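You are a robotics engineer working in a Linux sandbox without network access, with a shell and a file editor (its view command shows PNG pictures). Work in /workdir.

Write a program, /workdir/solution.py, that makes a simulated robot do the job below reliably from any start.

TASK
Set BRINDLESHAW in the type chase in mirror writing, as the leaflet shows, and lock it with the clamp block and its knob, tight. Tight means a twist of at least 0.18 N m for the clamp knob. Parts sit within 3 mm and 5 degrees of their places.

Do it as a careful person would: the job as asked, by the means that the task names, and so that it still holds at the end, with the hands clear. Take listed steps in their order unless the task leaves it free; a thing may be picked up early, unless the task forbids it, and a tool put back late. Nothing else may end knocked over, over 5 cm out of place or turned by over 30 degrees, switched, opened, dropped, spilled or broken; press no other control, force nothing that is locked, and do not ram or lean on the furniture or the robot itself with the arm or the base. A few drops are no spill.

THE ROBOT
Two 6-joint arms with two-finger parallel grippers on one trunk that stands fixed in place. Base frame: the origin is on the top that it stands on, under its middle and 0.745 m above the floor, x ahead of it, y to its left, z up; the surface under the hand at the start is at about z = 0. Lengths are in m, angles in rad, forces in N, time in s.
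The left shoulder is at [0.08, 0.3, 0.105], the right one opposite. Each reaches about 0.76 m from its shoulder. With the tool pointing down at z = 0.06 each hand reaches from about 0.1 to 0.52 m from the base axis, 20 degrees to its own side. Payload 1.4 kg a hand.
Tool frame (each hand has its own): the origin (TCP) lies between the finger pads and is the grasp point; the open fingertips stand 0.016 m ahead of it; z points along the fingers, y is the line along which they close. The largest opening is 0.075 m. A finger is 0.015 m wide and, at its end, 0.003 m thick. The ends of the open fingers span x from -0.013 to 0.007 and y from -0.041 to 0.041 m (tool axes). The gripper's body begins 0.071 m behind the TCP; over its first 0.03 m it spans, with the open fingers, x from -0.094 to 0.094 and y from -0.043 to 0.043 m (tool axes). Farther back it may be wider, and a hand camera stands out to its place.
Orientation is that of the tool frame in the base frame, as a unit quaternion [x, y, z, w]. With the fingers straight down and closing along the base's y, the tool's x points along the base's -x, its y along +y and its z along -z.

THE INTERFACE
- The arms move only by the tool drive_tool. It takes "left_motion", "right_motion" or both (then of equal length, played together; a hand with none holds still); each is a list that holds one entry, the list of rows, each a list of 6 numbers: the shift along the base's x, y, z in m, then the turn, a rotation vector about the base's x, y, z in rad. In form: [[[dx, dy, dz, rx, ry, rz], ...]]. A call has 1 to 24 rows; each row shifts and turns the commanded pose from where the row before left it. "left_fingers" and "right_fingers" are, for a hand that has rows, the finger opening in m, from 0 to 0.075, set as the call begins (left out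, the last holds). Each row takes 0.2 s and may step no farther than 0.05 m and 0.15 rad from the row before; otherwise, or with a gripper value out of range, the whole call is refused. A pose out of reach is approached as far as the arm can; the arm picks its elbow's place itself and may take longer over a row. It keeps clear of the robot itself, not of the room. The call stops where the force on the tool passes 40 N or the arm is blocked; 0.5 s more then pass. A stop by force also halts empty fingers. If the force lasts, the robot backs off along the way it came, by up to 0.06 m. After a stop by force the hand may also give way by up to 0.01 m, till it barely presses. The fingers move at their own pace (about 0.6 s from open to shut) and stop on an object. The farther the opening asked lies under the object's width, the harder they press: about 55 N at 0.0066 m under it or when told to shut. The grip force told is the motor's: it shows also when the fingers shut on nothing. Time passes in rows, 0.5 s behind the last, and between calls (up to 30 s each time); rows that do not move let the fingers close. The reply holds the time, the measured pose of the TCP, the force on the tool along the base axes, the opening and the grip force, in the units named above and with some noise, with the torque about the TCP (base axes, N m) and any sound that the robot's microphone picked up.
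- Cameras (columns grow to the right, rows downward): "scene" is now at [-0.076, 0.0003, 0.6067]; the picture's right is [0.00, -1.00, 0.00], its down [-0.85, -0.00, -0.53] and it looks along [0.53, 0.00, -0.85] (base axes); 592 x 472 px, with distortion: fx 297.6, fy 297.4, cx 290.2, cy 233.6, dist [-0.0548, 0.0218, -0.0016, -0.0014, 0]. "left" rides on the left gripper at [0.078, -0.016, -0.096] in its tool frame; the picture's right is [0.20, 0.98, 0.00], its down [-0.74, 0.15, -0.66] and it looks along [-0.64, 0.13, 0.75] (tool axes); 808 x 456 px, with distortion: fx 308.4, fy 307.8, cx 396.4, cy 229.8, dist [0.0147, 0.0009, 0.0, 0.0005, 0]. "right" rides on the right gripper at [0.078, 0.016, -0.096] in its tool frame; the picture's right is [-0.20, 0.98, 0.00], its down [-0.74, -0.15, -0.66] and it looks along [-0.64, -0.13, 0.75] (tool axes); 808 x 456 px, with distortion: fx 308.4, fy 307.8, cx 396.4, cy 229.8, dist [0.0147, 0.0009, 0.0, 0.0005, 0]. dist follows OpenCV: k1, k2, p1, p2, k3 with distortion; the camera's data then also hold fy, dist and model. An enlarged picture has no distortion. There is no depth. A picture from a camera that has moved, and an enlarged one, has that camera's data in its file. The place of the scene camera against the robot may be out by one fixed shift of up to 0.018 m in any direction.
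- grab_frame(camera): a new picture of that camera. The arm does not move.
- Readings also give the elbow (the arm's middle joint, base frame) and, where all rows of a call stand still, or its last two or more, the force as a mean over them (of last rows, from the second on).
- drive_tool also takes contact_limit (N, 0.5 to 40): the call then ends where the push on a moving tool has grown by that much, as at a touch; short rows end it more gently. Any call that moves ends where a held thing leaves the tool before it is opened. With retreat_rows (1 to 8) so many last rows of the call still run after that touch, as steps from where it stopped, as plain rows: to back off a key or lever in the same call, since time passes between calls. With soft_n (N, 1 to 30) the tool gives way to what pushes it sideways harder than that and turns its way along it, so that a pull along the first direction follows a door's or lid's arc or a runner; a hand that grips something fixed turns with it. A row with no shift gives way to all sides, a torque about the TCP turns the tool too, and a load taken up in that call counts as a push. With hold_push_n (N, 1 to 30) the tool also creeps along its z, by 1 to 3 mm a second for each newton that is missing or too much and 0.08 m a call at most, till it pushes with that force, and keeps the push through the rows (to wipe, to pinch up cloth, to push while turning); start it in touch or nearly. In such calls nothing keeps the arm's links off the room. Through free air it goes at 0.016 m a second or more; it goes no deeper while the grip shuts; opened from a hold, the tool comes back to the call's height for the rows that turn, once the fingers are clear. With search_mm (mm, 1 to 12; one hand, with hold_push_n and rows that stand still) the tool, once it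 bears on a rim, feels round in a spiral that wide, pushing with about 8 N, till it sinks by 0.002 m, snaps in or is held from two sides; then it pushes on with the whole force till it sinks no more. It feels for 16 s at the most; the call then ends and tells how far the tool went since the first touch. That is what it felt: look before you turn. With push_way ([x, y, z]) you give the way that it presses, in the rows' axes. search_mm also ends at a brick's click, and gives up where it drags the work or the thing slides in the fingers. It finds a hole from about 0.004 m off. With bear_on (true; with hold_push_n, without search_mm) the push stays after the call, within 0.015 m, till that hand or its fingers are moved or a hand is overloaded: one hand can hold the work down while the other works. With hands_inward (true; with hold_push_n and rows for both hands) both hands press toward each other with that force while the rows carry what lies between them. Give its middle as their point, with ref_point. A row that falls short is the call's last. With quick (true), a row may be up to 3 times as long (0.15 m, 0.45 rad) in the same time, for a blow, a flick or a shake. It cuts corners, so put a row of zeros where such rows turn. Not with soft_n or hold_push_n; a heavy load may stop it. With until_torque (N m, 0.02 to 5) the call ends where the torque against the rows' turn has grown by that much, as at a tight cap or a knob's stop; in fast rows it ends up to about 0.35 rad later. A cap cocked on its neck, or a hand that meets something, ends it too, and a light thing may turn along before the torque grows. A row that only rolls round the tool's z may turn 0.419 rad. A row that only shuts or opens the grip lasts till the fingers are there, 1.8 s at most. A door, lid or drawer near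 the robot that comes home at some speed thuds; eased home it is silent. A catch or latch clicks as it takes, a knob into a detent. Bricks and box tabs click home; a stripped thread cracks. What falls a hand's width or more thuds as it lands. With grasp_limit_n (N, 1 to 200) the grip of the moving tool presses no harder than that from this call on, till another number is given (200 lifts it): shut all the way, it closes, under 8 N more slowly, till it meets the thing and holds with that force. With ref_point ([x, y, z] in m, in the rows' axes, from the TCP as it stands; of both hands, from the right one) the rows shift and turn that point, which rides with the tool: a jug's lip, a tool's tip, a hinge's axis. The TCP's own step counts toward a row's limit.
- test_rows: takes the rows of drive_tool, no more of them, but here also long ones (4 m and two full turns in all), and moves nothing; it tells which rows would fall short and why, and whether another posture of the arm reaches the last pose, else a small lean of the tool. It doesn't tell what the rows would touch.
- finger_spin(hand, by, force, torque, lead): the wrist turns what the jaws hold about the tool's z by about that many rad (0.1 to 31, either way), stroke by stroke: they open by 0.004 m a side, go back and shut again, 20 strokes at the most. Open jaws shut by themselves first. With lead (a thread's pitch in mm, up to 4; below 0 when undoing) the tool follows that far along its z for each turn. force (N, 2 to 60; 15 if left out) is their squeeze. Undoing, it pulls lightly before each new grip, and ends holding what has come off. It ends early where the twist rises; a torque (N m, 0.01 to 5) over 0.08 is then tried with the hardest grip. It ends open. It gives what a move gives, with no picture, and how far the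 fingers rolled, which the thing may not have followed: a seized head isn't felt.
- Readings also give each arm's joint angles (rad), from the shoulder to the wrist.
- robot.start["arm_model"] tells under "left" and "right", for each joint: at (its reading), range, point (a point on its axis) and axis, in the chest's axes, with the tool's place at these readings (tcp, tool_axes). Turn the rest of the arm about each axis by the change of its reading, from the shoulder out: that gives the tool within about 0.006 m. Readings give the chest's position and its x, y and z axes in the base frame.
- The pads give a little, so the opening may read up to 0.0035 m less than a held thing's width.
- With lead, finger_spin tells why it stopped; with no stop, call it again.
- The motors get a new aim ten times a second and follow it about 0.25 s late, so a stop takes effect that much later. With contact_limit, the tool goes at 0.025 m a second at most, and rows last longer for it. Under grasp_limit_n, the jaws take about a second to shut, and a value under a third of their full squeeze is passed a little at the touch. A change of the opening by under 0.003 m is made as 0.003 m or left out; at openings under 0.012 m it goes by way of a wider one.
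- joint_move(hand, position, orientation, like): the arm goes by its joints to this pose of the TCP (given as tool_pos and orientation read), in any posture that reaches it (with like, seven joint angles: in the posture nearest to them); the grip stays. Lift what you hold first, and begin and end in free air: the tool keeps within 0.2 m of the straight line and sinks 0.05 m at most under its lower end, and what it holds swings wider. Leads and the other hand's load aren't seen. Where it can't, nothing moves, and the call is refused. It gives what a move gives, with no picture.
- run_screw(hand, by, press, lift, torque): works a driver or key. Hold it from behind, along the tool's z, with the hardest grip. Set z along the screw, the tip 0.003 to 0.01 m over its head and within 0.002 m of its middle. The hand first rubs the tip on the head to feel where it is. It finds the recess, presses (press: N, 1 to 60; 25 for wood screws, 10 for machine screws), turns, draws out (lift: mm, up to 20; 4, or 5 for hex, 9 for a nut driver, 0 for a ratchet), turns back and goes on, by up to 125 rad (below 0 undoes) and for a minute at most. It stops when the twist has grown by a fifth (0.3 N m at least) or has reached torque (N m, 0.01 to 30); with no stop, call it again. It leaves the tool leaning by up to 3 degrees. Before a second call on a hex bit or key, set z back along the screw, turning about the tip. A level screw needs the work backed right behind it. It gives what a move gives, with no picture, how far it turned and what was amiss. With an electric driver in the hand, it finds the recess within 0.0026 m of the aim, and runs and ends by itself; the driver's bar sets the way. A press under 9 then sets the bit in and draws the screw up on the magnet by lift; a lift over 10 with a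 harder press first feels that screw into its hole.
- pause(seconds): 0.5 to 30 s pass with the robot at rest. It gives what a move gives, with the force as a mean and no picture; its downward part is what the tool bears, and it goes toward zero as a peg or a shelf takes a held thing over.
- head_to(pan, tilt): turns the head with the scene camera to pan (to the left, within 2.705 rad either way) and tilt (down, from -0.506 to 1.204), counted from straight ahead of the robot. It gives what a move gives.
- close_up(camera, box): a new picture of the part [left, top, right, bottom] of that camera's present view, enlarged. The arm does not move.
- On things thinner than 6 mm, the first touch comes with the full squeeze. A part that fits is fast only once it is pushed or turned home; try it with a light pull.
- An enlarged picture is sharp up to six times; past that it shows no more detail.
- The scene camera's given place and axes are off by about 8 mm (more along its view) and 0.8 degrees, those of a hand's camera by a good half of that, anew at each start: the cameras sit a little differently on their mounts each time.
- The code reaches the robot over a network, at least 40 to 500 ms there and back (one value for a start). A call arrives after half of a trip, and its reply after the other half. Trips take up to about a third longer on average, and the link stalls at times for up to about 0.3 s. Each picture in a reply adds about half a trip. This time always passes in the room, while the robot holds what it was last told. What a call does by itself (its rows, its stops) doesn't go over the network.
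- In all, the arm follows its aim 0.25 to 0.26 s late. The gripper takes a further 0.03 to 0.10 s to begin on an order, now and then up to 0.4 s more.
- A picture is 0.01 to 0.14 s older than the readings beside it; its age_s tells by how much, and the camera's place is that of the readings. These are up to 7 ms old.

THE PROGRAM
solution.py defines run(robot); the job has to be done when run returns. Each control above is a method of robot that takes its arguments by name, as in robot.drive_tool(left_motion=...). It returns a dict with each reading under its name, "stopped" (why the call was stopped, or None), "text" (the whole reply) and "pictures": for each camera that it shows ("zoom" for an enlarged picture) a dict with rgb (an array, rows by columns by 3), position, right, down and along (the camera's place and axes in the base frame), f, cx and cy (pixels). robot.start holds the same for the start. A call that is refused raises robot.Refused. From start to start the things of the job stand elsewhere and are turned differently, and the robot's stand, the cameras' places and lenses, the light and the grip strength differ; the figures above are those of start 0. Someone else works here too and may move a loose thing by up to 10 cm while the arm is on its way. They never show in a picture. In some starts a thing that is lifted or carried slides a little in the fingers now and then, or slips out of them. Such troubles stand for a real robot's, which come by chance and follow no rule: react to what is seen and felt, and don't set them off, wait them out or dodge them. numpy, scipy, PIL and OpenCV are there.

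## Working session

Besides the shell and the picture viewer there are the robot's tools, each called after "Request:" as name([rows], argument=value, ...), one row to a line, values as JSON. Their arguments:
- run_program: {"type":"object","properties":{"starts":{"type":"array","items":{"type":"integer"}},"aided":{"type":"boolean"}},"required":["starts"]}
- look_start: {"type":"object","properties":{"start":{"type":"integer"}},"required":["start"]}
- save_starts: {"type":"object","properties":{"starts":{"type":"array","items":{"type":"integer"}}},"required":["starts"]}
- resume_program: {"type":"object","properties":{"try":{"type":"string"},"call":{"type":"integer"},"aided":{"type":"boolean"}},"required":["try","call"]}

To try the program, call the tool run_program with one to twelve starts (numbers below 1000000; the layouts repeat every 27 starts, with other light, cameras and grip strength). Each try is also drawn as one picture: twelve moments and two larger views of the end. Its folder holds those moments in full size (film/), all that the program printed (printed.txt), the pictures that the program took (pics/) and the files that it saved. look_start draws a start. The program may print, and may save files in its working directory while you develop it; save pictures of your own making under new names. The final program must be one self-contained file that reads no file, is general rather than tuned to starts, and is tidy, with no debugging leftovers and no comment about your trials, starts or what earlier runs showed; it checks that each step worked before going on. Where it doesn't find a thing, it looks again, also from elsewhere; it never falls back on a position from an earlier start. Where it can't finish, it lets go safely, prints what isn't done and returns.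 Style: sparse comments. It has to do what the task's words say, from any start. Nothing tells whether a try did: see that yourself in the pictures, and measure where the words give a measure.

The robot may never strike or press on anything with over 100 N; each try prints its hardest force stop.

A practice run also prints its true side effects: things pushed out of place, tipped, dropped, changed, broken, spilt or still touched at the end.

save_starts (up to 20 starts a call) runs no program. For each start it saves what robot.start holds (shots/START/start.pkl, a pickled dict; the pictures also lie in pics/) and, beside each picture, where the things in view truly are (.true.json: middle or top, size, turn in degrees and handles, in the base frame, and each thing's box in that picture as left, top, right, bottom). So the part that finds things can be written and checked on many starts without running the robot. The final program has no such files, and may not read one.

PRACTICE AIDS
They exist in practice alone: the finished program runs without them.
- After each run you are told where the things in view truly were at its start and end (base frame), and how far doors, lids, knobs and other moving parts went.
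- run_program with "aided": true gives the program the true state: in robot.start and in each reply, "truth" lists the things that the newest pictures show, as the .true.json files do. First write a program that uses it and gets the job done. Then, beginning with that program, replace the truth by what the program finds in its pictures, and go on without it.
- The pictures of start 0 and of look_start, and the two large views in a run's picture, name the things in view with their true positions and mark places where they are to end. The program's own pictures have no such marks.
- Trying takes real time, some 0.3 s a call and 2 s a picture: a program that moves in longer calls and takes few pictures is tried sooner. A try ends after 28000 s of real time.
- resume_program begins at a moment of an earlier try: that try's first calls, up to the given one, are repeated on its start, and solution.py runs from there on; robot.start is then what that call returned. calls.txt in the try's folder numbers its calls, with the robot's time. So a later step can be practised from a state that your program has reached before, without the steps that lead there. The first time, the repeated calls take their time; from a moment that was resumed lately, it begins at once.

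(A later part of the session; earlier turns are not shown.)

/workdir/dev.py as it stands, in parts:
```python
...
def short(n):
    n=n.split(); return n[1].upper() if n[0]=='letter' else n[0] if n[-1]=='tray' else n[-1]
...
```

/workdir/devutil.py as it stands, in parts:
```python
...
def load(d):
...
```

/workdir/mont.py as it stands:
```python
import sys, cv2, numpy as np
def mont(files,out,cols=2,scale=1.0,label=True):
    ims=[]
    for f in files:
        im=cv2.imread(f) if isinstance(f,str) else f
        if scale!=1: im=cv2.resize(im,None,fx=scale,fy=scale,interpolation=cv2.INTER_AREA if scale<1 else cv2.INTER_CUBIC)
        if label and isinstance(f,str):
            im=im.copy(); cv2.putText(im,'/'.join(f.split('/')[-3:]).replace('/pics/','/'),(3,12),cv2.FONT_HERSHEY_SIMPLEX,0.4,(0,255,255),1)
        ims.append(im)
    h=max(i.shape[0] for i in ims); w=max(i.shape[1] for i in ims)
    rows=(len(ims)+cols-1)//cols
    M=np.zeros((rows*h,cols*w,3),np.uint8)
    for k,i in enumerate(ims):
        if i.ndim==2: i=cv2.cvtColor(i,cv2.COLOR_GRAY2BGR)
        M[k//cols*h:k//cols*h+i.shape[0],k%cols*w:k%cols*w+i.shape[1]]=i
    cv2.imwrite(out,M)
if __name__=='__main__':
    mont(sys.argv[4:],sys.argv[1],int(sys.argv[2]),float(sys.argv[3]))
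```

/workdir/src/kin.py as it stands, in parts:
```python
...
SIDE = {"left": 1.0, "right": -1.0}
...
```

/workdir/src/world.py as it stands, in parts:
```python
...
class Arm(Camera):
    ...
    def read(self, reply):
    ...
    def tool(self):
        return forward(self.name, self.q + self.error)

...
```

Request:
run_program(starts=[0,1,2,3,4,5,6,7,8,9,11,12], aided=true)

```text
start 0: the program ran to its end; ended at 2351 s after 1256 calls; force stops 0; side effects: none; picture: runs/016_start0/film.png
truly, at the start (base frame, m): type chase middle [0.193, 0.12, 0.02], turned -75.0 degrees; letter b type middle [0.209, -0.255, 0.016], turned -101.0 degrees; letter r type middle [0.389, 0.195, 0.016], turned -91.0 degrees; letter i type middle [0.336, 0.271, 0.016], turned -91.0 degrees; letter n type middle [0.219, -0.206, 0.016], turned -101.0 degrees; letter d type middle [0.272, -0.217, 0.016], turned -101.0 degrees; letter l type middle [0.262, -0.266, 0.016], turned -101.0 degrees; letter e type middle [0.391, 0.345, 0.016], turned -91.0 degrees; letter s type middle [0.282, -0.168, 0.016], turned -101.0 degrees; letter h type middle [0.39, 0.245, 0.016], turned -91.0 degrees; letter a type middle [0.337, 0.321, 0.016], turned -91.0 degrees; letter w type middle [0.336, 0.221, 0.016], turned -91.0 degrees; clamp block middle [0.419, -0.031, 0.011], turned 20.0 degrees; clamp knob middle [0.241, -0.074, 0.009], turned 82.0 degrees; letter t type middle [0.391, 0.295, 0.016], turned -91.0 degrees; left type tray middle [0.363, 0.27, 0.006], turned -91.0 degrees
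truly, at the end (base frame, m): type chase middle [0.192, 0.12, 0.02], turned -75.0 degrees; letter b type middle [0.22, 0.018, 0.024], turned -75.0 degrees; letter r type middle [0.216, 0.031, 0.024], turned -75.0 degrees; letter i type middle [0.213, 0.043, 0.024], turned -75.0 degrees; letter n type middle [0.21, 0.055, 0.024], turned -75.0 degrees; letter d type middle [0.205, 0.07, 0.024], turned -75.0 degrees; letter l type middle [0.202, 0.084, 0.024], turned -75.0 degrees; letter e type middle [0.199, 0.097, 0.024], turned -75.0 degrees; letter s type middle [0.195, 0.11, 0.024], turned -75.0 degrees; letter h type middle [0.191, 0.125, 0.024], turned -74.0 degrees; letter a type middle [0.187, 0.14, 0.024], turned -74.0 degrees; letter w type middle [0.182, 0.159, 0.024], turned -75.0 degrees; clamp block middle [0.171, 0.199, 0.022], turned -75.0 degrees; clamp knob middle [0.167, 0.214, 0.042], turned 100.0 degrees; letter c type middle [0.252, -0.315, 0.016], turned -101.0 degrees; right type tray middle [0.24, -0.236, 0.006], turned -101.0 degrees
real seconds 1851 cpu 82 calls 1256 troubles at [112, 116, 398, 402, 406, 496, 542, 714]

start 1: the program ran to its end; ended at 1632 s after 1083 calls; force stops 0; side effects: none; picture: runs/016_start1/film.png
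truly, at the start (base frame, m): type chase middle [0.231, -0.091, 0.02], turned 1.0 degrees; letter b type middle [0.206, -0.336, 0.016], turned -99.0 degrees; letter r type middle [0.361, 0.171, 0.016], turned -70.0 degrees; letter i type middle [0.285, 0.223, 0.016], turned -70.0 degrees; letter n type middle [0.214, -0.287, 0.016], turned -99.0 degrees; letter d type middle [0.267, -0.295, 0.016], turned -99.0 degrees; letter l type middle [0.26, -0.344, 0.016], turned -99.0 degrees; letter e type middle [0.31, 0.312, 0.016], turned -70.0 degrees; letter s type middle [0.275, -0.246, 0.016], turned -99.0 degrees; letter h type middle [0.344, 0.218, 0.016], turned -70.0 degrees; letter a type middle [0.268, 0.27, 0.016], turned -70.0 degrees; letter w type middle [0.302, 0.176, 0.016], turned -70.0 degrees; clamp block middle [0.132, 0.071, 0.011], turned 114.0 degrees; clamp knob middle [0.317, 0.02, 0.009], turned -156.0 degrees; letter t type middle [0.327, 0.265, 0.016], turned -70.0 degrees; left type tray middle [0.31, 0.232, 0.006], turned -70.0 degrees
truly, at the end (base frame, m): type chase middle [0.231, -0.092, 0.02], turned 2.0 degrees; letter b type middle [0.335, -0.089, 0.024], turned 1.0 degrees; letter r type middle [0.321, -0.089, 0.024], turned 1.0 degrees; letter i type middle [0.309, -0.09, 0.024], turned 1.0 degrees; letter n type middle [0.296, -0.09, 0.024], turned 1.0 degrees; letter d type middle [0.281, -0.091, 0.024], turned 1.0 degrees; letter l type middle [0.267, -0.091, 0.024], turned 1.0 degrees; letter e type middle [0.254, -0.091, 0.024], turned 1.0 degrees; letter s type middle [0.24, -0.092, 0.024], turned 1.0 degrees; letter h type middle [0.225, -0.092, 0.024], turned 1.0 degrees; letter a type middle [0.209, -0.092, 0.024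], turned 1.0 degrees; letter w type middle [0.19, -0.093, 0.024], turned 1.0 degrees; clamp block middle [0.149, -0.094, 0.023], turned 1.0 degrees; clamp knob middle [0.134, -0.094, 0.043], turned 103.0 degrees; letter c type middle [0.252, -0.394, 0.016], turned -99.0 degrees; right type tray middle [0.237, -0.316, 0.006], turned -99.0 degrees
real seconds 1569 cpu 74 calls 1083 troubles at [160, 172, 795]

start 2: the program ran to its end; ended at 1261 s after 760 calls; force stops 0; side effects: none; picture: runs/016_start2/film.png
truly, at the start (base frame, m): type chase middle [0.326, -0.223, 0.02], turned 61.0 degrees; letter b type middle [0.146, -0.568, 0.016], turned -51.0 degrees; letter r type middle [0.356, -0.018, 0.016], turned -86.0 degrees; letter i type middle [0.297, 0.054, 0.016], turned -86.0 degrees; letter n type middle [0.115, -0.529, 0.016], turned -51.0 degrees; letter d type middle [0.157, -0.495, 0.016], turned -51.0 degrees; letter l type middle [0.188, -0.534, 0.016], turned -51.0 degrees; letter e type middle [0.346, 0.132, 0.016], turned -86.0 degrees; letter s type middle [0.126, -0.456, 0.016], turned -51.0 degrees; letter h type middle [0.352, 0.032, 0.016], turned -86.0 degrees; letter a type middle [0.294, 0.104, 0.016], turned -86.0 degrees; letter w type middle [0.3, 0.004, 0.016], turned -86.0 degrees; clamp block middle [0.139, -0.247, 0.011], turned 60.0 degrees; clamp knob middle [0.326, -0.439, 0.009], turned 116.0 degrees; leaflet middle [0.569, -0.267, 0.133], turned -98.0 degrees; letter t type middle [0.349, 0.082, 0.016], turned -86.0 degrees
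truly, at the end (base frame, m): type chase middle [0.326, -0.223, 0.02], turned 61.0 degrees; letter b type middle [0.376, -0.131, 0.024], turned 61.0 degrees; letter r type middle [0.37, -0.144, 0.024], turned 61.0 degrees; letter i type middle [0.364, -0.154, 0.024], turned 61.0 degrees; letter n type middle [0.358, -0.165, 0.024], turned 61.0 degrees; letter d type middle [0.351, -0.179, 0.024], turned 61.0 degrees; letter l type middle [0.344, -0.191, 0.024], turned 61.0 degrees; letter e type middle [0.337, -0.203, 0.024], turned 61.0 degrees; letter s type middle [0.331, -0.215, 0.024], turned 61.0 degrees; letter h type middle [0.324, -0.228, 0.024], turned 61.0 degrees; letter a type middle [0.316, -0.242, 0.024], turned 61.0 degrees; letter w type middle [0.255, -0.146, 0.012], turned 178.0 degrees; clamp block middle [0.139, -0.247, 0.011], turned 60.0 degrees; clamp knob middle [0.326, -0.439, 0.009], turned 116.0 degrees; right type tray middle [0.152, -0.532, 0.006], turned -51.0 degrees; letter c type middle [0.22, -0.574, 0.016], turned -51.0 degrees
Not done: W
real seconds 1051 cpu 66 calls 760 troubles at [68, 186, 501, 709, 715, 723, 749, 757]

start 3: the program ran to its end; ended at 1220 s after 729 calls; force stops 0; side effects: none; picture: runs/016_start3/film.png
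truly, at the start (base frame, m): type chase middle [0.226, -0.002, 0.02], turned 34.0 degrees; letter b type middle [0.263, -0.308, 0.016], turned -82.0 degrees; letter r type middle [0.408, 0.223, 0.016], turned -91.0 degrees; letter i type middle [0.355, 0.299, 0.016], turned -91.0 degrees; letter n type middle [0.256, -0.259, 0.016], turned -82.0 degrees; letter d type middle [0.31, -0.251, 0.016], turned -82.0 degrees; letter l type middle [0.317, -0.301, 0.016], turned -82.0 degrees; letter e type middle [0.411, 0.373, 0.016], turned -91.0 degrees; letter s type middle [0.303, -0.202, 0.016], turned -82.0 degrees; letter h type middle [0.409, 0.273, 0.016], turned -91.0 degrees; letter a type middle [0.356, 0.349, 0.016], turned -91.0 degrees; letter w type middle [0.355, 0.249, 0.016], turned -91.0 degrees; clamp block middle [0.413, -0.1, 0.011], turned -58.0 degrees; clamp knob middle [-0.005, -0.146, 0.009], turned 95.0 degrees; letter t type middle [0.41, 0.323, 0.016], turned -91.0 degrees; left type tray middle [0.382, 0.299, 0.006], turned -91.0 degrees
truly, at the end (base frame, m): type chase middle [0.226, -0.002, 0.02], turned 34.0 degrees; letter b type middle [0.313, 0.057, 0.024], turned 34.0 degrees; letter r type middle [0.302, 0.049, 0.024], turned 34.0 degrees; letter i type middle [0.292, 0.043, 0.024], turned 34.0 degrees; letter n type middle [0.281, 0.036, 0.024], turned 34.0 degrees; letter d type middle [0.268, 0.027, 0.024], turned 34.0 degrees; letter l type middle [0.257, 0.019, 0.024], turned 34.0 degrees; letter e type middle [0.246, 0.012, 0.024], turned 34.0 degrees; letter s type middle [0.234, 0.004, 0.024], turned 34.0 degrees; letter h type middle [0.222, -0.004, 0.024], turned 34.0 degrees; letter a type middle [0.209, -0.013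, 0.024], turned 34.0 degrees; letter w type middle [0.193, -0.024, 0.024], turned 34.0 degrees; clamp block middle [0.158, -0.047, 0.022], turned 34.0 degrees; clamp knob middle [0.145, -0.055, 0.042], turned -31.0 degrees; letter c type middle [0.324, -0.35, 0.016], turned -82.0 degrees; right type tray middle [0.287, -0.28, 0.006], turned -82.0 degrees
real seconds 1110 cpu 58 calls 729 troubles at [193]

start 4: the program ran to its end; ended at 1427 s after 703 calls; force stops 0; side effects: none; picture: runs/016_start4/film.png
truly, at the start (base frame, m): type chase middle [0.165, 0.035, 0.02], turned -102.0 degrees; letter b type middle [0.336, -0.285, 0.016], turned -103.0 degrees; letter r type middle [0.268, 0.276, 0.016], turned -80.0 degrees; letter i type middle [0.201, 0.341, 0.016], turned -80.0 degrees; letter n type middle [0.347, -0.236, 0.016], turned -103.0 degrees; letter d type middle [0.4, -0.248, 0.016], turned -103.0 degrees; letter l type middle [0.389, -0.297, 0.016], turned -103.0 degrees; letter s type middle [0.411, -0.199, 0.016], turned -103.0 degrees; letter h type middle [0.259, 0.325, 0.016], turned -80.0 degrees; letter w type middle [0.21, 0.291, 0.016], turned -80.0 degrees; clamp block middle [0.392, 0.167, 0.011], turned -85.0 degrees; clamp knob middle [0.141, -0.154, 0.009], turned 81.0 degrees; letter c type middle [0.378, -0.345, 0.016], turned -103.0 degrees; right type tray middle [0.368, -0.266, 0.006], turned -103.0 degrees; letter t type middle [0.25, 0.375, 0.016], turned -80.0 degrees; left type tray middle [0.228, 0.345, 0.006], turned -80.0 degrees
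truly, at the end (base frame, m): type chase middle [0.165, 0.035, 0.02], turned -102.0 degrees; letter b type middle [0.143, -0.068, 0.024], turned -102.0 degrees; letter r type middle [0.146, -0.055, 0.024], turned -102.0 degrees; letter i type middle [0.148, -0.043, 0.024], turned -102.0 degrees; letter n type middle [0.151, -0.03, 0.024], turned -102.0 degrees; letter d type middle [0.154, -0.015, 0.024], turned -102.0 degrees; letter l type middle [0.157, -0.001, 0.024], turned -102.0 degrees; letter e type middle [0.16, 0.011, 0.024], turned -101.0 degrees; letter s type middle [0.163, 0.025, 0.024], turned -101.0 degrees; letter h type middle [0.166, 0.04, 0.024], turned -102.0 degrees; letter a type middle [0.169, 0.056, 0.024], turned -102.0 degrees; letter w type middle [0.173, 0.076, 0.024], turned -102.0 degrees; clamp block middle [0.182, 0.116, 0.022], turned -102.0 degrees; clamp knob middle [0.185, 0.13, 0.042], turned -163.0 degrees; letter t type middle [0.25, 0.375, 0.016], turned -80.0 degrees; left type tray middle [0.228, 0.345, 0.006], turned -80.0 degrees
real seconds 1176 cpu 54 calls 703 troubles at []

start 5: the program ran to its end; ended at 285 s after 257 calls; force stops 0; side effects: ty i is still touched; picture: runs/016_start5/film.png
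truly, at the start (base frame, m): type chase middle [0.169, 0.123, 0.02], turned -134.0 degrees; letter b type middle [0.25, -0.183, 0.016], turned -67.0 degrees; letter r type middle [0.376, 0.343, 0.016], turned -92.0 degrees; letter i type middle [0.325, 0.42, 0.016], turned -92.0 degrees; letter n type middle [0.231, -0.137, 0.016], turned -67.0 degrees; letter d type middle [0.281, -0.116, 0.016], turned -67.0 degrees; letter l type middle [0.3, -0.162, 0.016], turned -67.0 degrees; letter e type middle [0.381, 0.493, 0.016], turned -92.0 degrees; letter s type middle [0.261, -0.07, 0.016], turned -67.0 degrees; letter h type middle [0.378, 0.393, 0.016], turned -92.0 degrees; letter a type middle [0.327, 0.47, 0.016], turned -92.0 degrees; letter w type middle [0.323, 0.37, 0.016], turned -92.0 degrees; clamp block middle [0.343, 0.056, 0.011], turned -63.0 degrees; clamp knob middle [0.173, 0.292, 0.009], turned -5.0 degrees; letter c type middle [0.32, -0.208, 0.016], turned -67.0 degrees; left type tray middle [0.352, 0.419, 0.006], turned -92.0 degrees
truly, at the end (base frame, m): type chase middle [0.169, 0.123, 0.02], turned -134.0 degrees; letter b type middle [0.096, 0.047, 0.024], turned -134.0 degrees; letter r type middle [0.105, 0.058, 0.024], turned -134.0 degrees; letter i type middle [0.162, 0.456, 0.137], turned -128.0 degrees; letter n type middle [0.231, -0.137, 0.016], turned -67.0 degrees; letter d type middle [0.281, -0.116, 0.016], turned -67.0 degrees; letter l type middle [0.3, -0.162, 0.016], turned -67.0 degrees; letter e type middle [0.381, 0.493, 0.016], turned -92.0 degrees; letter s type middle [0.261, -0.07, 0.016], turned -67.0 degrees; letter h type middle [0.378, 0.393, 0.016], turned -92.0 degrees; letter a type middle [0.327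, 0.47, 0.016], turned -92.0 degrees; letter w type middle [0.323, 0.37, 0.016], turned -92.0 degrees; clamp block middle [0.343, 0.056, 0.011], turned -63.0 degrees; clamp knob middle [0.173, 0.292, 0.009], turned -5.0 degrees; left type tray middle [0.352, 0.419, 0.006], turned -92.0 degrees; letter t type middle [0.38, 0.443, 0.016], turned -92.0 degrees
Not done: I
real seconds 394 cpu 36 calls 257 troubles at [180, 195, 212, 225, 238, 252]

start 6: the program ran to its end; ended at 2230 s after 1207 calls; force stops 0; side effects: none; picture: runs/016_start6/film.png
truly, at the start (base frame, m): type chase middle [0.209, -0.102, 0.02], turned -144.0 degrees; letter b type middle [0.301, -0.458, 0.016], turned -85.0 degrees; letter r type middle [0.292, 0.098, 0.016], turned -101.0 degrees; letter i type middle [0.254, 0.182, 0.016], turned -101.0 degrees; letter n type middle [0.297, -0.408, 0.016], turned -85.0 degrees; letter d type middle [0.351, -0.403, 0.016], turned -85.0 degrees; letter l type middle [0.355, -0.453, 0.016], turned -85.0 degrees; letter e type middle [0.322, 0.245, 0.016], turned -101.0 degrees; letter s type middle [0.346, -0.354, 0.016], turned -85.0 degrees; letter h type middle [0.302, 0.147, 0.016], turned -101.0 degrees; letter a type middle [0.264, 0.231, 0.016], turned -101.0 degrees; letter w type middle [0.244, 0.133, 0.016], turned -101.0 degrees; clamp block middle [0.165, 0.065, 0.011], turned 100.0 degrees; clamp knob middle [0.113, -0.427, 0.009], turned -96.0 degrees; letter t type middle [0.312, 0.196, 0.016], turned -101.0 degrees; right type tray middle [0.326, -0.431, 0.006], turned -85.0 degrees
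truly, at the end (base frame, m): type chase middle [0.209, -0.102, 0.02], turned -144.0 degrees; letter b type middle [0.123, -0.164, 0.024], turned -144.0 degrees; letter r type middle [0.135, -0.156, 0.024], turned -144.0 degrees; letter i type middle [0.145, -0.149, 0.024], turned -144.0 degrees; letter n type middle [0.155, -0.142, 0.024], turned -144.0 degrees; letter d type middle [0.167, -0.133, 0.024], turned -144.0 degrees; letter l type middle [0.179, -0.124, 0.024], turned -144.0 degrees; letter e type middle [0.189, -0.116, 0.024], turned -144.0 degrees; letter s type middle [0.201, -0.109, 0.024], turned -144.0 degrees; letter h type middle [0.212, -0.1, 0.024], turned -144.0 degrees; letter a type middle [0.226, -0.091, 0.024], turned -144.0 degrees; letter w type middle [0.241, -0.078, 0.024], turned -144.0 degrees; clamp block middle [0.275, -0.054, 0.023], turned -144.0 degrees; clamp knob middle [0.113, -0.427, 0.009], turned -96.0 degrees; right type tray middle [0.326, -0.431, 0.006], turned -85.0 degrees; letter c type middle [0.359, -0.503, 0.016], turned -85.0 degrees
Not done: knob
real seconds 1520 cpu 108 calls 1207 troubles at [640, 753, 867, 983, 1093, 1203]

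start 7: the program ran to its end; ended at 1407 s after 925 calls; force stops 0; side effects: none; picture: runs/016_start7/film.png
truly, at the start (base frame, m): type chase middle [0.243, 0.211, 0.02], turned -82.0 degrees; letter b type middle [0.131, -0.079, 0.016], turned -87.0 degrees; letter i type middle [0.2, 0.485, 0.016], turned -74.0 degrees; letter n type middle [0.129, -0.029, 0.016], turned -87.0 degrees; letter d type middle [0.182, -0.026, 0.016], turned -87.0 degrees; letter l type middle [0.185, -0.076, 0.016], turned -87.0 degrees; letter e type middle [0.231, 0.571, 0.016], turned -74.0 degrees; letter s type middle [0.18, 0.024, 0.016], turned -87.0 degrees; letter a type middle [0.186, 0.533, 0.016], turned -74.0 degrees; clamp block middle [0.427, 0.262, 0.011], turned -117.0 degrees; clamp knob middle [0.379, 0.164, 0.009], turned 48.0 degrees; leaflet middle [0.588, 0.197, 0.133], turned -89.0 degrees; left type tray middle [0.226, 0.492, 0.006], turned -74.0 degrees; letter c type middle [0.187, -0.126, 0.016], turned -87.0 degrees; letter t type middle [0.245, 0.523, 0.016], turned -74.0 degrees; right type tray middle [0.157, -0.052, 0.006], turned -87.0 degrees
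truly, at the end (base frame, m): type chase middle [0.242, 0.211, 0.02], turned -82.0 degrees; letter b type middle [0.257, 0.106, 0.024], turned -82.0 degrees; letter r type middle [0.255, 0.12, 0.024], turned -82.0 degrees; letter i type middle [0.254, 0.132, 0.024], turned -82.0 degrees; letter n type middle [0.251, 0.145, 0.024], turned -81.0 degrees; letter d type middle [0.249, 0.16, 0.024], turned -81.0 degrees; letter l type middle [0.248, 0.174, 0.024], turned -81.0 degrees; letter e type middle [0.245, 0.187, 0.024], turned -81.0 degrees; letter s type middle [0.243, 0.201, 0.024], turned -81.0 degrees; letter h type middle [0.242, 0.215, 0.024], turned -81.0 degrees; letter a type middle [0.239, 0.231, 0.024], turned -81.0 degrees; letter w type middle [0.237, 0.251, 0.024], turned -81.0 degrees; clamp block middle [0.23, 0.292, 0.022], turned -82.0 degrees; clamp knob middle [0.228, 0.306, 0.042], turned -93.0 degrees; left type tray middle [0.226, 0.492, 0.006], turned -74.0 degrees; letter t type middle [0.245, 0.523, 0.016], turned -74.0 degrees
real seconds 1319 cpu 60 calls 925 troubles at [304]

start 8: the program ran to its end; ended at 1242 s after 636 calls; force stops 0; side effects: none; picture: runs/016_start8/film.png
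truly, at the start (base frame, m): type chase middle [0.182, -0.065, 0.02], turned -114.0 degrees; letter b type middle [0.26, -0.353, 0.016], turned -113.0 degrees; letter r type middle [0.267, 0.18, 0.016], turned -107.0 degrees; letter i type middle [0.237, 0.268, 0.016], turned -107.0 degrees; letter n type middle [0.28, -0.307, 0.016], turned -113.0 degrees; letter d type middle [0.329, -0.328, 0.016], turned -113.0 degrees; letter l type middle [0.31, -0.374, 0.016], turned -113.0 degrees; letter e type middle [0.311, 0.324, 0.016], turned -107.0 degrees; letter s type middle [0.349, -0.282, 0.016], turned -113.0 degrees; letter h type middle [0.281, 0.228, 0.016], turned -107.0 degrees; letter a type middle [0.252, 0.316, 0.016], turned -107.0 degrees; letter w type middle [0.222, 0.22, 0.016], turned -107.0 degrees; clamp block middle [0.438, -0.122, 0.011], turned 42.0 degrees; clamp knob middle [0.31, -0.03, 0.009], turned 25.0 degrees; letter t type middle [0.296, 0.276, 0.016], turned -107.0 degrees; right type tray middle [0.295, -0.341, 0.006], turned -113.0 degrees
truly, at the end (base frame, m): type chase middle [0.181, -0.065, 0.02], turned -114.0 degrees; letter b type middle [0.138, -0.161, 0.024], turned -114.0 degrees; letter r type middle [0.144, -0.148, 0.024], turned -114.0 degrees; letter i type middle [0.149, -0.137, 0.024], turned -114.0 degrees; letter n type middle [0.154, -0.126, 0.024], turned -114.0 degrees; letter d type middle [0.16, -0.112, 0.024], turned -114.0 degrees; letter l type middle [0.166, -0.099, 0.024], turned -114.0 degrees; letter e type middle [0.171, -0.087, 0.024], turned -114.0 degrees; letter s type middle [0.176, -0.074, 0.024], turned -114.0 degrees; letter h type middle [0.183, -0.061, 0.024], turned -113.0 degrees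; letter a type middle [0.19, -0.045, 0.024], turned -113.0 degrees; letter w type middle [0.198, -0.027, 0.024], turned -113.0 degrees; clamp block middle [0.215, 0.01, 0.022], turned -114.0 degrees; clamp knob middle [0.22, 0.024, 0.042], turned 86.0 degrees; letter c type middle [0.291, -0.42, 0.016], turned -113.0 degrees; right type tray middle [0.295, -0.341, 0.006], turned -113.0 degrees
real seconds 1067 cpu 53 calls 636 troubles at []

start 9: the program ran to its end; ended at 302 s after 227 calls; force stops 0; side effects: ty i is still touched; picture: runs/016_start9/film.png
truly, at the start (base frame, m): type chase middle [0.42, -0.113, 0.02], turned -91.0 degrees; letter b type middle [0.22, -0.542, 0.016], turned -63.0 degrees; letter r type middle [0.18, -0.076, 0.016], turned -113.0 degrees; letter i type middle [0.16, 0.014, 0.016], turned -113.0 degrees; letter n type middle [0.197, -0.498, 0.016], turned -63.0 degrees; letter l type middle [0.268, -0.518, 0.016], turned -63.0 degrees; letter e type middle [0.24, 0.061, 0.016], turned -113.0 degrees; letter h type middle [0.2, -0.031, 0.016], turned -113.0 degrees; letter a type middle [0.18, 0.06, 0.016], turned -113.0 degrees; letter w type middle [0.141, -0.032, 0.016], turned -113.0 degrees; clamp block middle [0.323, -0.163, 0.011], turned -168.0 degrees; clamp knob middle [0.41, -0.343, 0.009], turned -68.0 degrees; leaflet middle [0.573, -0.171, 0.133], turned -89.0 degrees; right type tray middle [0.233, -0.508, 0.006], turned -63.0 degrees; letter c type middle [0.29, -0.563, 0.016], turned -63.0 degrees; letter t type middle [0.22, 0.015, 0.016], turned -113.0 degrees
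truly, at the end (base frame, m): type chase middle [0.42, -0.113, 0.02], turned -91.0 degrees; letter b type middle [0.418, -0.218, 0.024], turned -91.0 degrees; letter r type middle [0.419, -0.204, 0.024], turned -91.0 degrees; letter i type middle [0.172, -0.448, 0.14], turned 129.0 degrees; letter n type middle [0.197, -0.498, 0.016], turned -63.0 degrees; letter d type middle [0.245, -0.473, 0.016], turned -63.0 degrees; letter l type middle [0.268, -0.518, 0.016], turned -63.0 degrees; letter e type middle [0.24, 0.061, 0.016], turned -113.0 degrees; letter s type middle [0.223, -0.429, 0.016], turned -63.0 degrees; letter h type middle [0.2, -0.031, 0.016], turned -113.0 degrees; letter a type middle [0.18, 0.06, 0.016], turned -113.0 degrees; letter w type middle [0.141, -0.032, 0.016], turned -113.0 degrees; clamp block middle [0.323, -0.163, 0.011], turned -168.0 degrees; clamp knob middle [0.41, -0.343, 0.009], turned -68.0 degrees; right type tray middle [0.233, -0.508, 0.006], turned -63.0 degrees; letter c type middle [0.29, -0.563, 0.016], turned -63.0 degrees
Not done: I
real seconds 370 cpu 30 calls 227 troubles at [156, 169, 185, 197, 210, 222]

start 11: the program ran to its end; ended at 1348 s after 758 calls; force stops 0; side effects: none; picture: runs/016_start11/film.png
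truly, at the start (base frame, m): type chase middle [0.217, -0.189, 0.02], turned 96.0 degrees; letter b type middle [0.126, -0.559, 0.016], turned -85.0 degrees; letter r type middle [0.329, 0.051, 0.016], turned -75.0 degrees; letter i type middle [0.258, 0.11, 0.016], turned -75.0 degrees; letter n type middle [0.122, -0.509, 0.016], turned -85.0 degrees; letter d type middle [0.176, -0.504, 0.016], turned -85.0 degrees; letter l type middle [0.18, -0.554, 0.016], turned -85.0 degrees; letter e type middle [0.291, 0.196, 0.016], turned -75.0 degrees; letter s type middle [0.171, -0.454, 0.016], turned -85.0 degrees; letter h type middle [0.317, 0.099, 0.016], turned -75.0 degrees; letter a type middle [0.245, 0.158, 0.016], turned -75.0 degrees; letter w type middle [0.271, 0.061, 0.016], turned -75.0 degrees; clamp block middle [0.355, -0.231, 0.011], turned -93.0 degrees; clamp knob middle [0.403, -0.417, 0.009], turned -30.0 degrees; letter t type middle [0.304, 0.148, 0.016], turned -75.0 degrees; leaflet middle [0.586, -0.171, 0.133], turned -93.0 degrees
truly, at the end (base frame, m): type chase middle [0.217, -0.189, 0.02], turned 96.0 degrees; letter b type middle [0.207, -0.083, 0.024], turned 96.0 degrees; letter r type middle [0.208, -0.097, 0.024], turned 96.0 degrees; letter i type middle [0.209, -0.109, 0.024], turned 96.0 degrees; letter n type middle [0.211, -0.122, 0.024], turned 96.0 degrees; letter d type middle [0.212, -0.137, 0.024], turned 96.0 degrees; letter l type middle [0.214, -0.151, 0.024], turned 96.0 degrees; letter e type middle [0.215, -0.164, 0.024], turned 96.0 degrees; letter s type middle [0.216, -0.178, 0.024], turned 96.0 degrees; letter h type middle [0.217, -0.192, 0.024], turned 95.0 degrees; letter a type middle [0.219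, -0.209, 0.024], turned 95.0 degrees; letter w type middle [0.221, -0.228, 0.024], turned 95.0 degrees; clamp block middle [0.225, -0.27, 0.022], turned 96.0 degrees; clamp knob middle [0.227, -0.285, 0.042], turned -122.0 degrees; right type tray middle [0.151, -0.531, 0.006], turned -85.0 degrees; letter c type middle [0.185, -0.604, 0.016], turned -85.0 degrees
real seconds 1211 cpu 59 calls 758 troubles at [265, 270]

start 12: the program ran to its end; ended at 1557 s after 849 calls; force stops 0; side effects: none; picture: runs/016_start12/film.png
truly, at the start (base frame, m): type chase middle [0.183, 0.163, 0.02], turned -99.0 degrees; letter b type middle [0.132, -0.146, 0.016], turned -90.0 degrees; letter r type middle [0.179, 0.449, 0.016], turned -121.0 degrees; letter i type middle [0.171, 0.541, 0.016], turned -121.0 degrees; letter n type middle [0.132, -0.096, 0.016], turned -90.0 degrees; letter d type middle [0.186, -0.096, 0.016], turned -90.0 degrees; letter l type middle [0.186, -0.146, 0.016], turned -90.0 degrees; letter e type middle [0.256, 0.578, 0.016], turned -121.0 degrees; letter s type middle [0.186, -0.046, 0.016], turned -90.0 degrees; letter h type middle [0.205, 0.492, 0.016], turned -121.0 degrees; letter a type middle [0.196, 0.584, 0.016], turned -121.0 degrees; letter w type middle [0.146, 0.498, 0.016], turned -121.0 degrees; clamp block middle [0.388, 0.33, 0.011], turned -108.0 degrees; clamp knob middle [0.305, 0.061, 0.009], turned 63.0 degrees; leaflet middle [0.548, 0.276, 0.133], turned -96.0 degrees; letter c type middle [0.185, -0.196, 0.016], turned -90.0 degrees
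truly, at the end (base frame, m): type chase middle [0.184, 0.163, 0.02], turned -100.0 degrees; letter b type middle [0.166, 0.059, 0.024], turned -100.0 degrees; letter r type middle [0.168, 0.073, 0.024], turned -100.0 degrees; letter i type middle [0.17, 0.085, 0.024], turned -100.0 degrees; letter n type middle [0.172, 0.097, 0.024], turned -100.0 degrees; letter d type middle [0.175, 0.112, 0.024], turned -100.0 degrees; letter l type middle [0.177, 0.126, 0.024], turned -100.0 degrees; letter e type middle [0.18, 0.139, 0.024], turned -100.0 degrees; letter s type middle [0.182, 0.153, 0.024], turned -99.0 degrees; letter h type middle [0.184, 0.167, 0.024], turned -99.0 degrees; letter a type middle [0.187, 0.183, 0.024], turned -99.0 degrees; letter w type middle [0.191, 0.202, 0.024], turned -99.0 degrees; clamp block middle [0.198, 0.243, 0.022], turned -100.0 degrees; clamp knob middle [0.2, 0.258, 0.042], turned -108.0 degrees; left type tray middle [0.194, 0.527, 0.006], turned -121.0 degrees; letter c type middle [0.186, -0.196, 0.016], turned -90.0 degrees
real seconds 1407 cpu 60 calls 849 troubles at [122, 153]
```

```bash
cd /workdir; for s in 0 1 2 3 5 6 7 9 11 12; do echo == $s; grep "TROUBLE\|STOPPED\|MOVED\|relay\|WRONG" runs/016_start$s/notes.txt | grep -v "torque grew" | cut -c1-90 | paste -sd'|' | cut -c1-1100; done
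```

```text
== 0
112 TROUBLE R is not seen in the hand|116 TROUBLE R is not seen in the hand|398 TROUBLE H is not seen in the hand|402 TROUBLE H is not seen in the hand|406 TROUBLE H is not seen in the hand|463 relay W left 0.3 [3.1 0.0 0.0] 0.65 [100.0 140.0]|496 TROUBLE W is not where it was|542 TROUBLE W is not where it was|714 TROUBLE not found: W|809 relay block right 0.65 [0.0 2.8 0.0] 2.03 [320.0   0.0]
== 1
160 TROUBLE I is not seen in the hand|172 TROUBLE I is not where it was|795 TROUBLE knob does not come to rest over its place
== 2
48 MOVED 48 H|48 MOVED 58 R|68 TROUBLE B is not where it was|171 relay R left 0.58 [ 2.2 -2.2 -0.0] 0.95 [ 260.0 -100.0]|186 STOPPED stopped in row 10 (left hand): the held thing left the tool; the commanded pos|186 TROUBLE stopped in row 10 (left hand): the held thing left the tool; the commanded pos|239 relay I left 0.3 [0.0 3.1 0.0] 0.86 [ 260.0 -100.0]|408 relay E left 0.3 [0.0 3.1 0.0] 1.06 [ 280.0 -100.0]|474 relay S right 0.3 [2.2 2.2 0.0] 0.68 [ 260.0 -180.0]|501 TROUBLE S is not where it was|565 relay H left 0.3 [0.0 3.1 0.0] 1.21 [ 260.0 -120.0]|620 relay A left 0.3 [0.0 3.1 0.0] 1.54 [ 240.0 -140.0]|681 relay W left 0.3 [0.0 3.1 0.0] 1.78 [ 260.0 -140.0]|709 TROUBLE W is not under the hand|715 TROUBLE W is not under the hand|723 TROUBLE W is not where it was|749 TROUBLE W is not under the hand|757 TROUBLE W is not where it was
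== 3
193 TROUBLE N is not seen in the hand
== 5
57 MOVED 103 D|57 MOVED 117 L|57 MOVED 88 S|57 MOVED 123 B|57 MOVED 114 N|57 MOVED 117 C|180 TROUBLE the chase is not under the hand|195 TROUBLE the chase is not under the hand|212 TROUBLE the chase is not under the hand|225 TROUBLE the chase is not under the hand|238 TROUBLE I is not seen in the hand|252 TROUBLE the chase is not under the hand
== 6
72 relay B right 0.3 [0.0 3.1 0.0] 1.06 [ 220.0 -180.0]|640 TROUBLE not found: knob|753 TROUBLE not found: knob|867 TROUBLE not found: knob|983 TROUBLE not found: knob|1093 TROUBLE not found: knob|1203 TROUBLE not found: knob
== 7
34 MOVED 98973 L|34    truth L [-599.8   86.6    0.1 -165.6] WRONG|151 relay I left 0.3 [3.1 0.0 0.0] 0.37 [180.0 140.0]|304 TROUBLE L is not where it was|904 STOPPED stopped in row 13 (left hand): the held thing left the tool; the commanded pos
== 9
156 TROUBLE I is not seen in the hand|169 TROUBLE I is not seen in the hand|185 TROUBLE I is not seen in the hand|197 TROUBLE I is not seen in the hand|210 TROUBLE I is not seen in the hand|222 TROUBLE I is not seen in the hand
== 11
33 MOVED 41 R|103 relay R left 0.3 [0.0 3.1 0.0] 0.17 [220.0 -20.0]|162 relay I left 0.3 [0.0 3.1 0.0] 0.18 [ 140.0 -100.0]|265 TROUBLE D is not seen in the hand|270 TROUBLE D is not seen in the hand|327 relay E left 0.3 [0.0 3.1 0.0] 0.43 [ 140.0 -120.0]|429 relay H left 0.3 [0.0 3.1 0.0] 0.16 [ 140.0 -120.0]|496 relay A left 0.3 [0.0 3.1 0.0] 0.17 [ 140.0 -120.0]
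== 12
31 MOVED 360994 L|31    truth L [-687.5   29.7   -0.1  149.2] WRONG|48 MOVED 544960 L|94 relay R left 0.3 [2.2 2.2 0.0] 0.18 [220.0  20.0]|122 TROUBLE R is not where it was|153 TROUBLE R is not under the hand|189 relay I left 0.3 [3.1 0.0 0.0] 0.18 [240.0  80.0]
```

```bash
cd /workdir; cat > an22.py <<'E'
# true movements of things that were not held
exec(open('dev.py').read())
for d in sys.argv[1:]:
    last={}; out=[]; held={h:False for h in SIDE}; tool={}
    for n,name,args,r in load(d):
        for h in SIDE:
            if h+'_tool_pos' in r: tool[h]=np.array(r[h+'_tool_pos']); held[h]=r[h+'_grip_force']>8
        snd=[k for k in r if 'sound' in k or 'hear' in k]
        if snd: out.append(f"{n} {snd[0]} {r[snd[0]]}")
        for t in r.get('truth') or []:
            k=short(t['name']); c=np.array(t['centre'])
            inhand=any(np.linalg.norm(c-p)<0.05 for p in tool.values())
            if k in last and not inhand and not last[k][2] and np.linalg.norm(c-last[k][0])>0.004:
                out.append(f"{last[k][3]}-{n} {k} moved {((c-last[k][0])*1e3).round()} yaw {t['yaw']-last[k][1]:.0f} tilt {t['tilt']}")
            last[k]=(c,t['yaw'],inhand,n)
    print(d[-8:],' | '.join(out)[:900])
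E
python3 an22.py runs/016_start*
```

```text
6_start0 
6_start1 
_start11 
_start12 
6_start2 56-66 B moved [ 46. -32.   0.] yaw -9 tilt 0
6_start3 
6_start4 
6_start5 
6_start6 
6_start7 
6_start8 
6_start9 
```

```bash
cd /workdir; ls; wc -l src/*.py; cat build.sh
```

```text
an1.pkl
an1.py
an10.py
an11.py
an12.py
an13.py
an14.py
an15.py
an16.py
an17.py
an18.py
an19.py
an2.py
an20.py
an21.py
an22.py
an3.py
an4.py
an5.py
an6.py
an7.py
an8.py
an9.py
build.sh
calib0.py
calib1.py
calib2.py
calib3.py
calib4.py
calib5.py
calib6.py
calib7.py
calib8.py
cards.pkl
dev.py
devutil.py
feas.py
lay.py
layouts.pkl
mont.py
offline.py
pics
plot.py
runs
shots
solution.py
src
src_old
src_v1
start0
t1.py
v
    98 src/devlog.py
    21 src/e1.py
    61 src/e2.py
    29 src/e3.py
    32 src/e4.py
   182 src/e5.py
    34 src/e6.py
    48 src/e7.py
    34 src/e8.py
    60 src/exparm.py
   128 src/find.py
   425 src/job.py
    72 src/kin.py
   204 src/models.py
     2 src/parts.py
   211 src/plan.py
   176 src/sight.py
    72 src/solids.py
   139 src/track.py
    56 src/view.py
   287 src/world.py
  2371 total
#!/bin/sh
cd /workdir/src && cat kin.py view.py track.py models.py solids.py find.py world.py sight.py "$@" devlog.py > ../solution.py && cd .. && python3 -c "import ast;ast.parse(open('solution.py').read())"
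```

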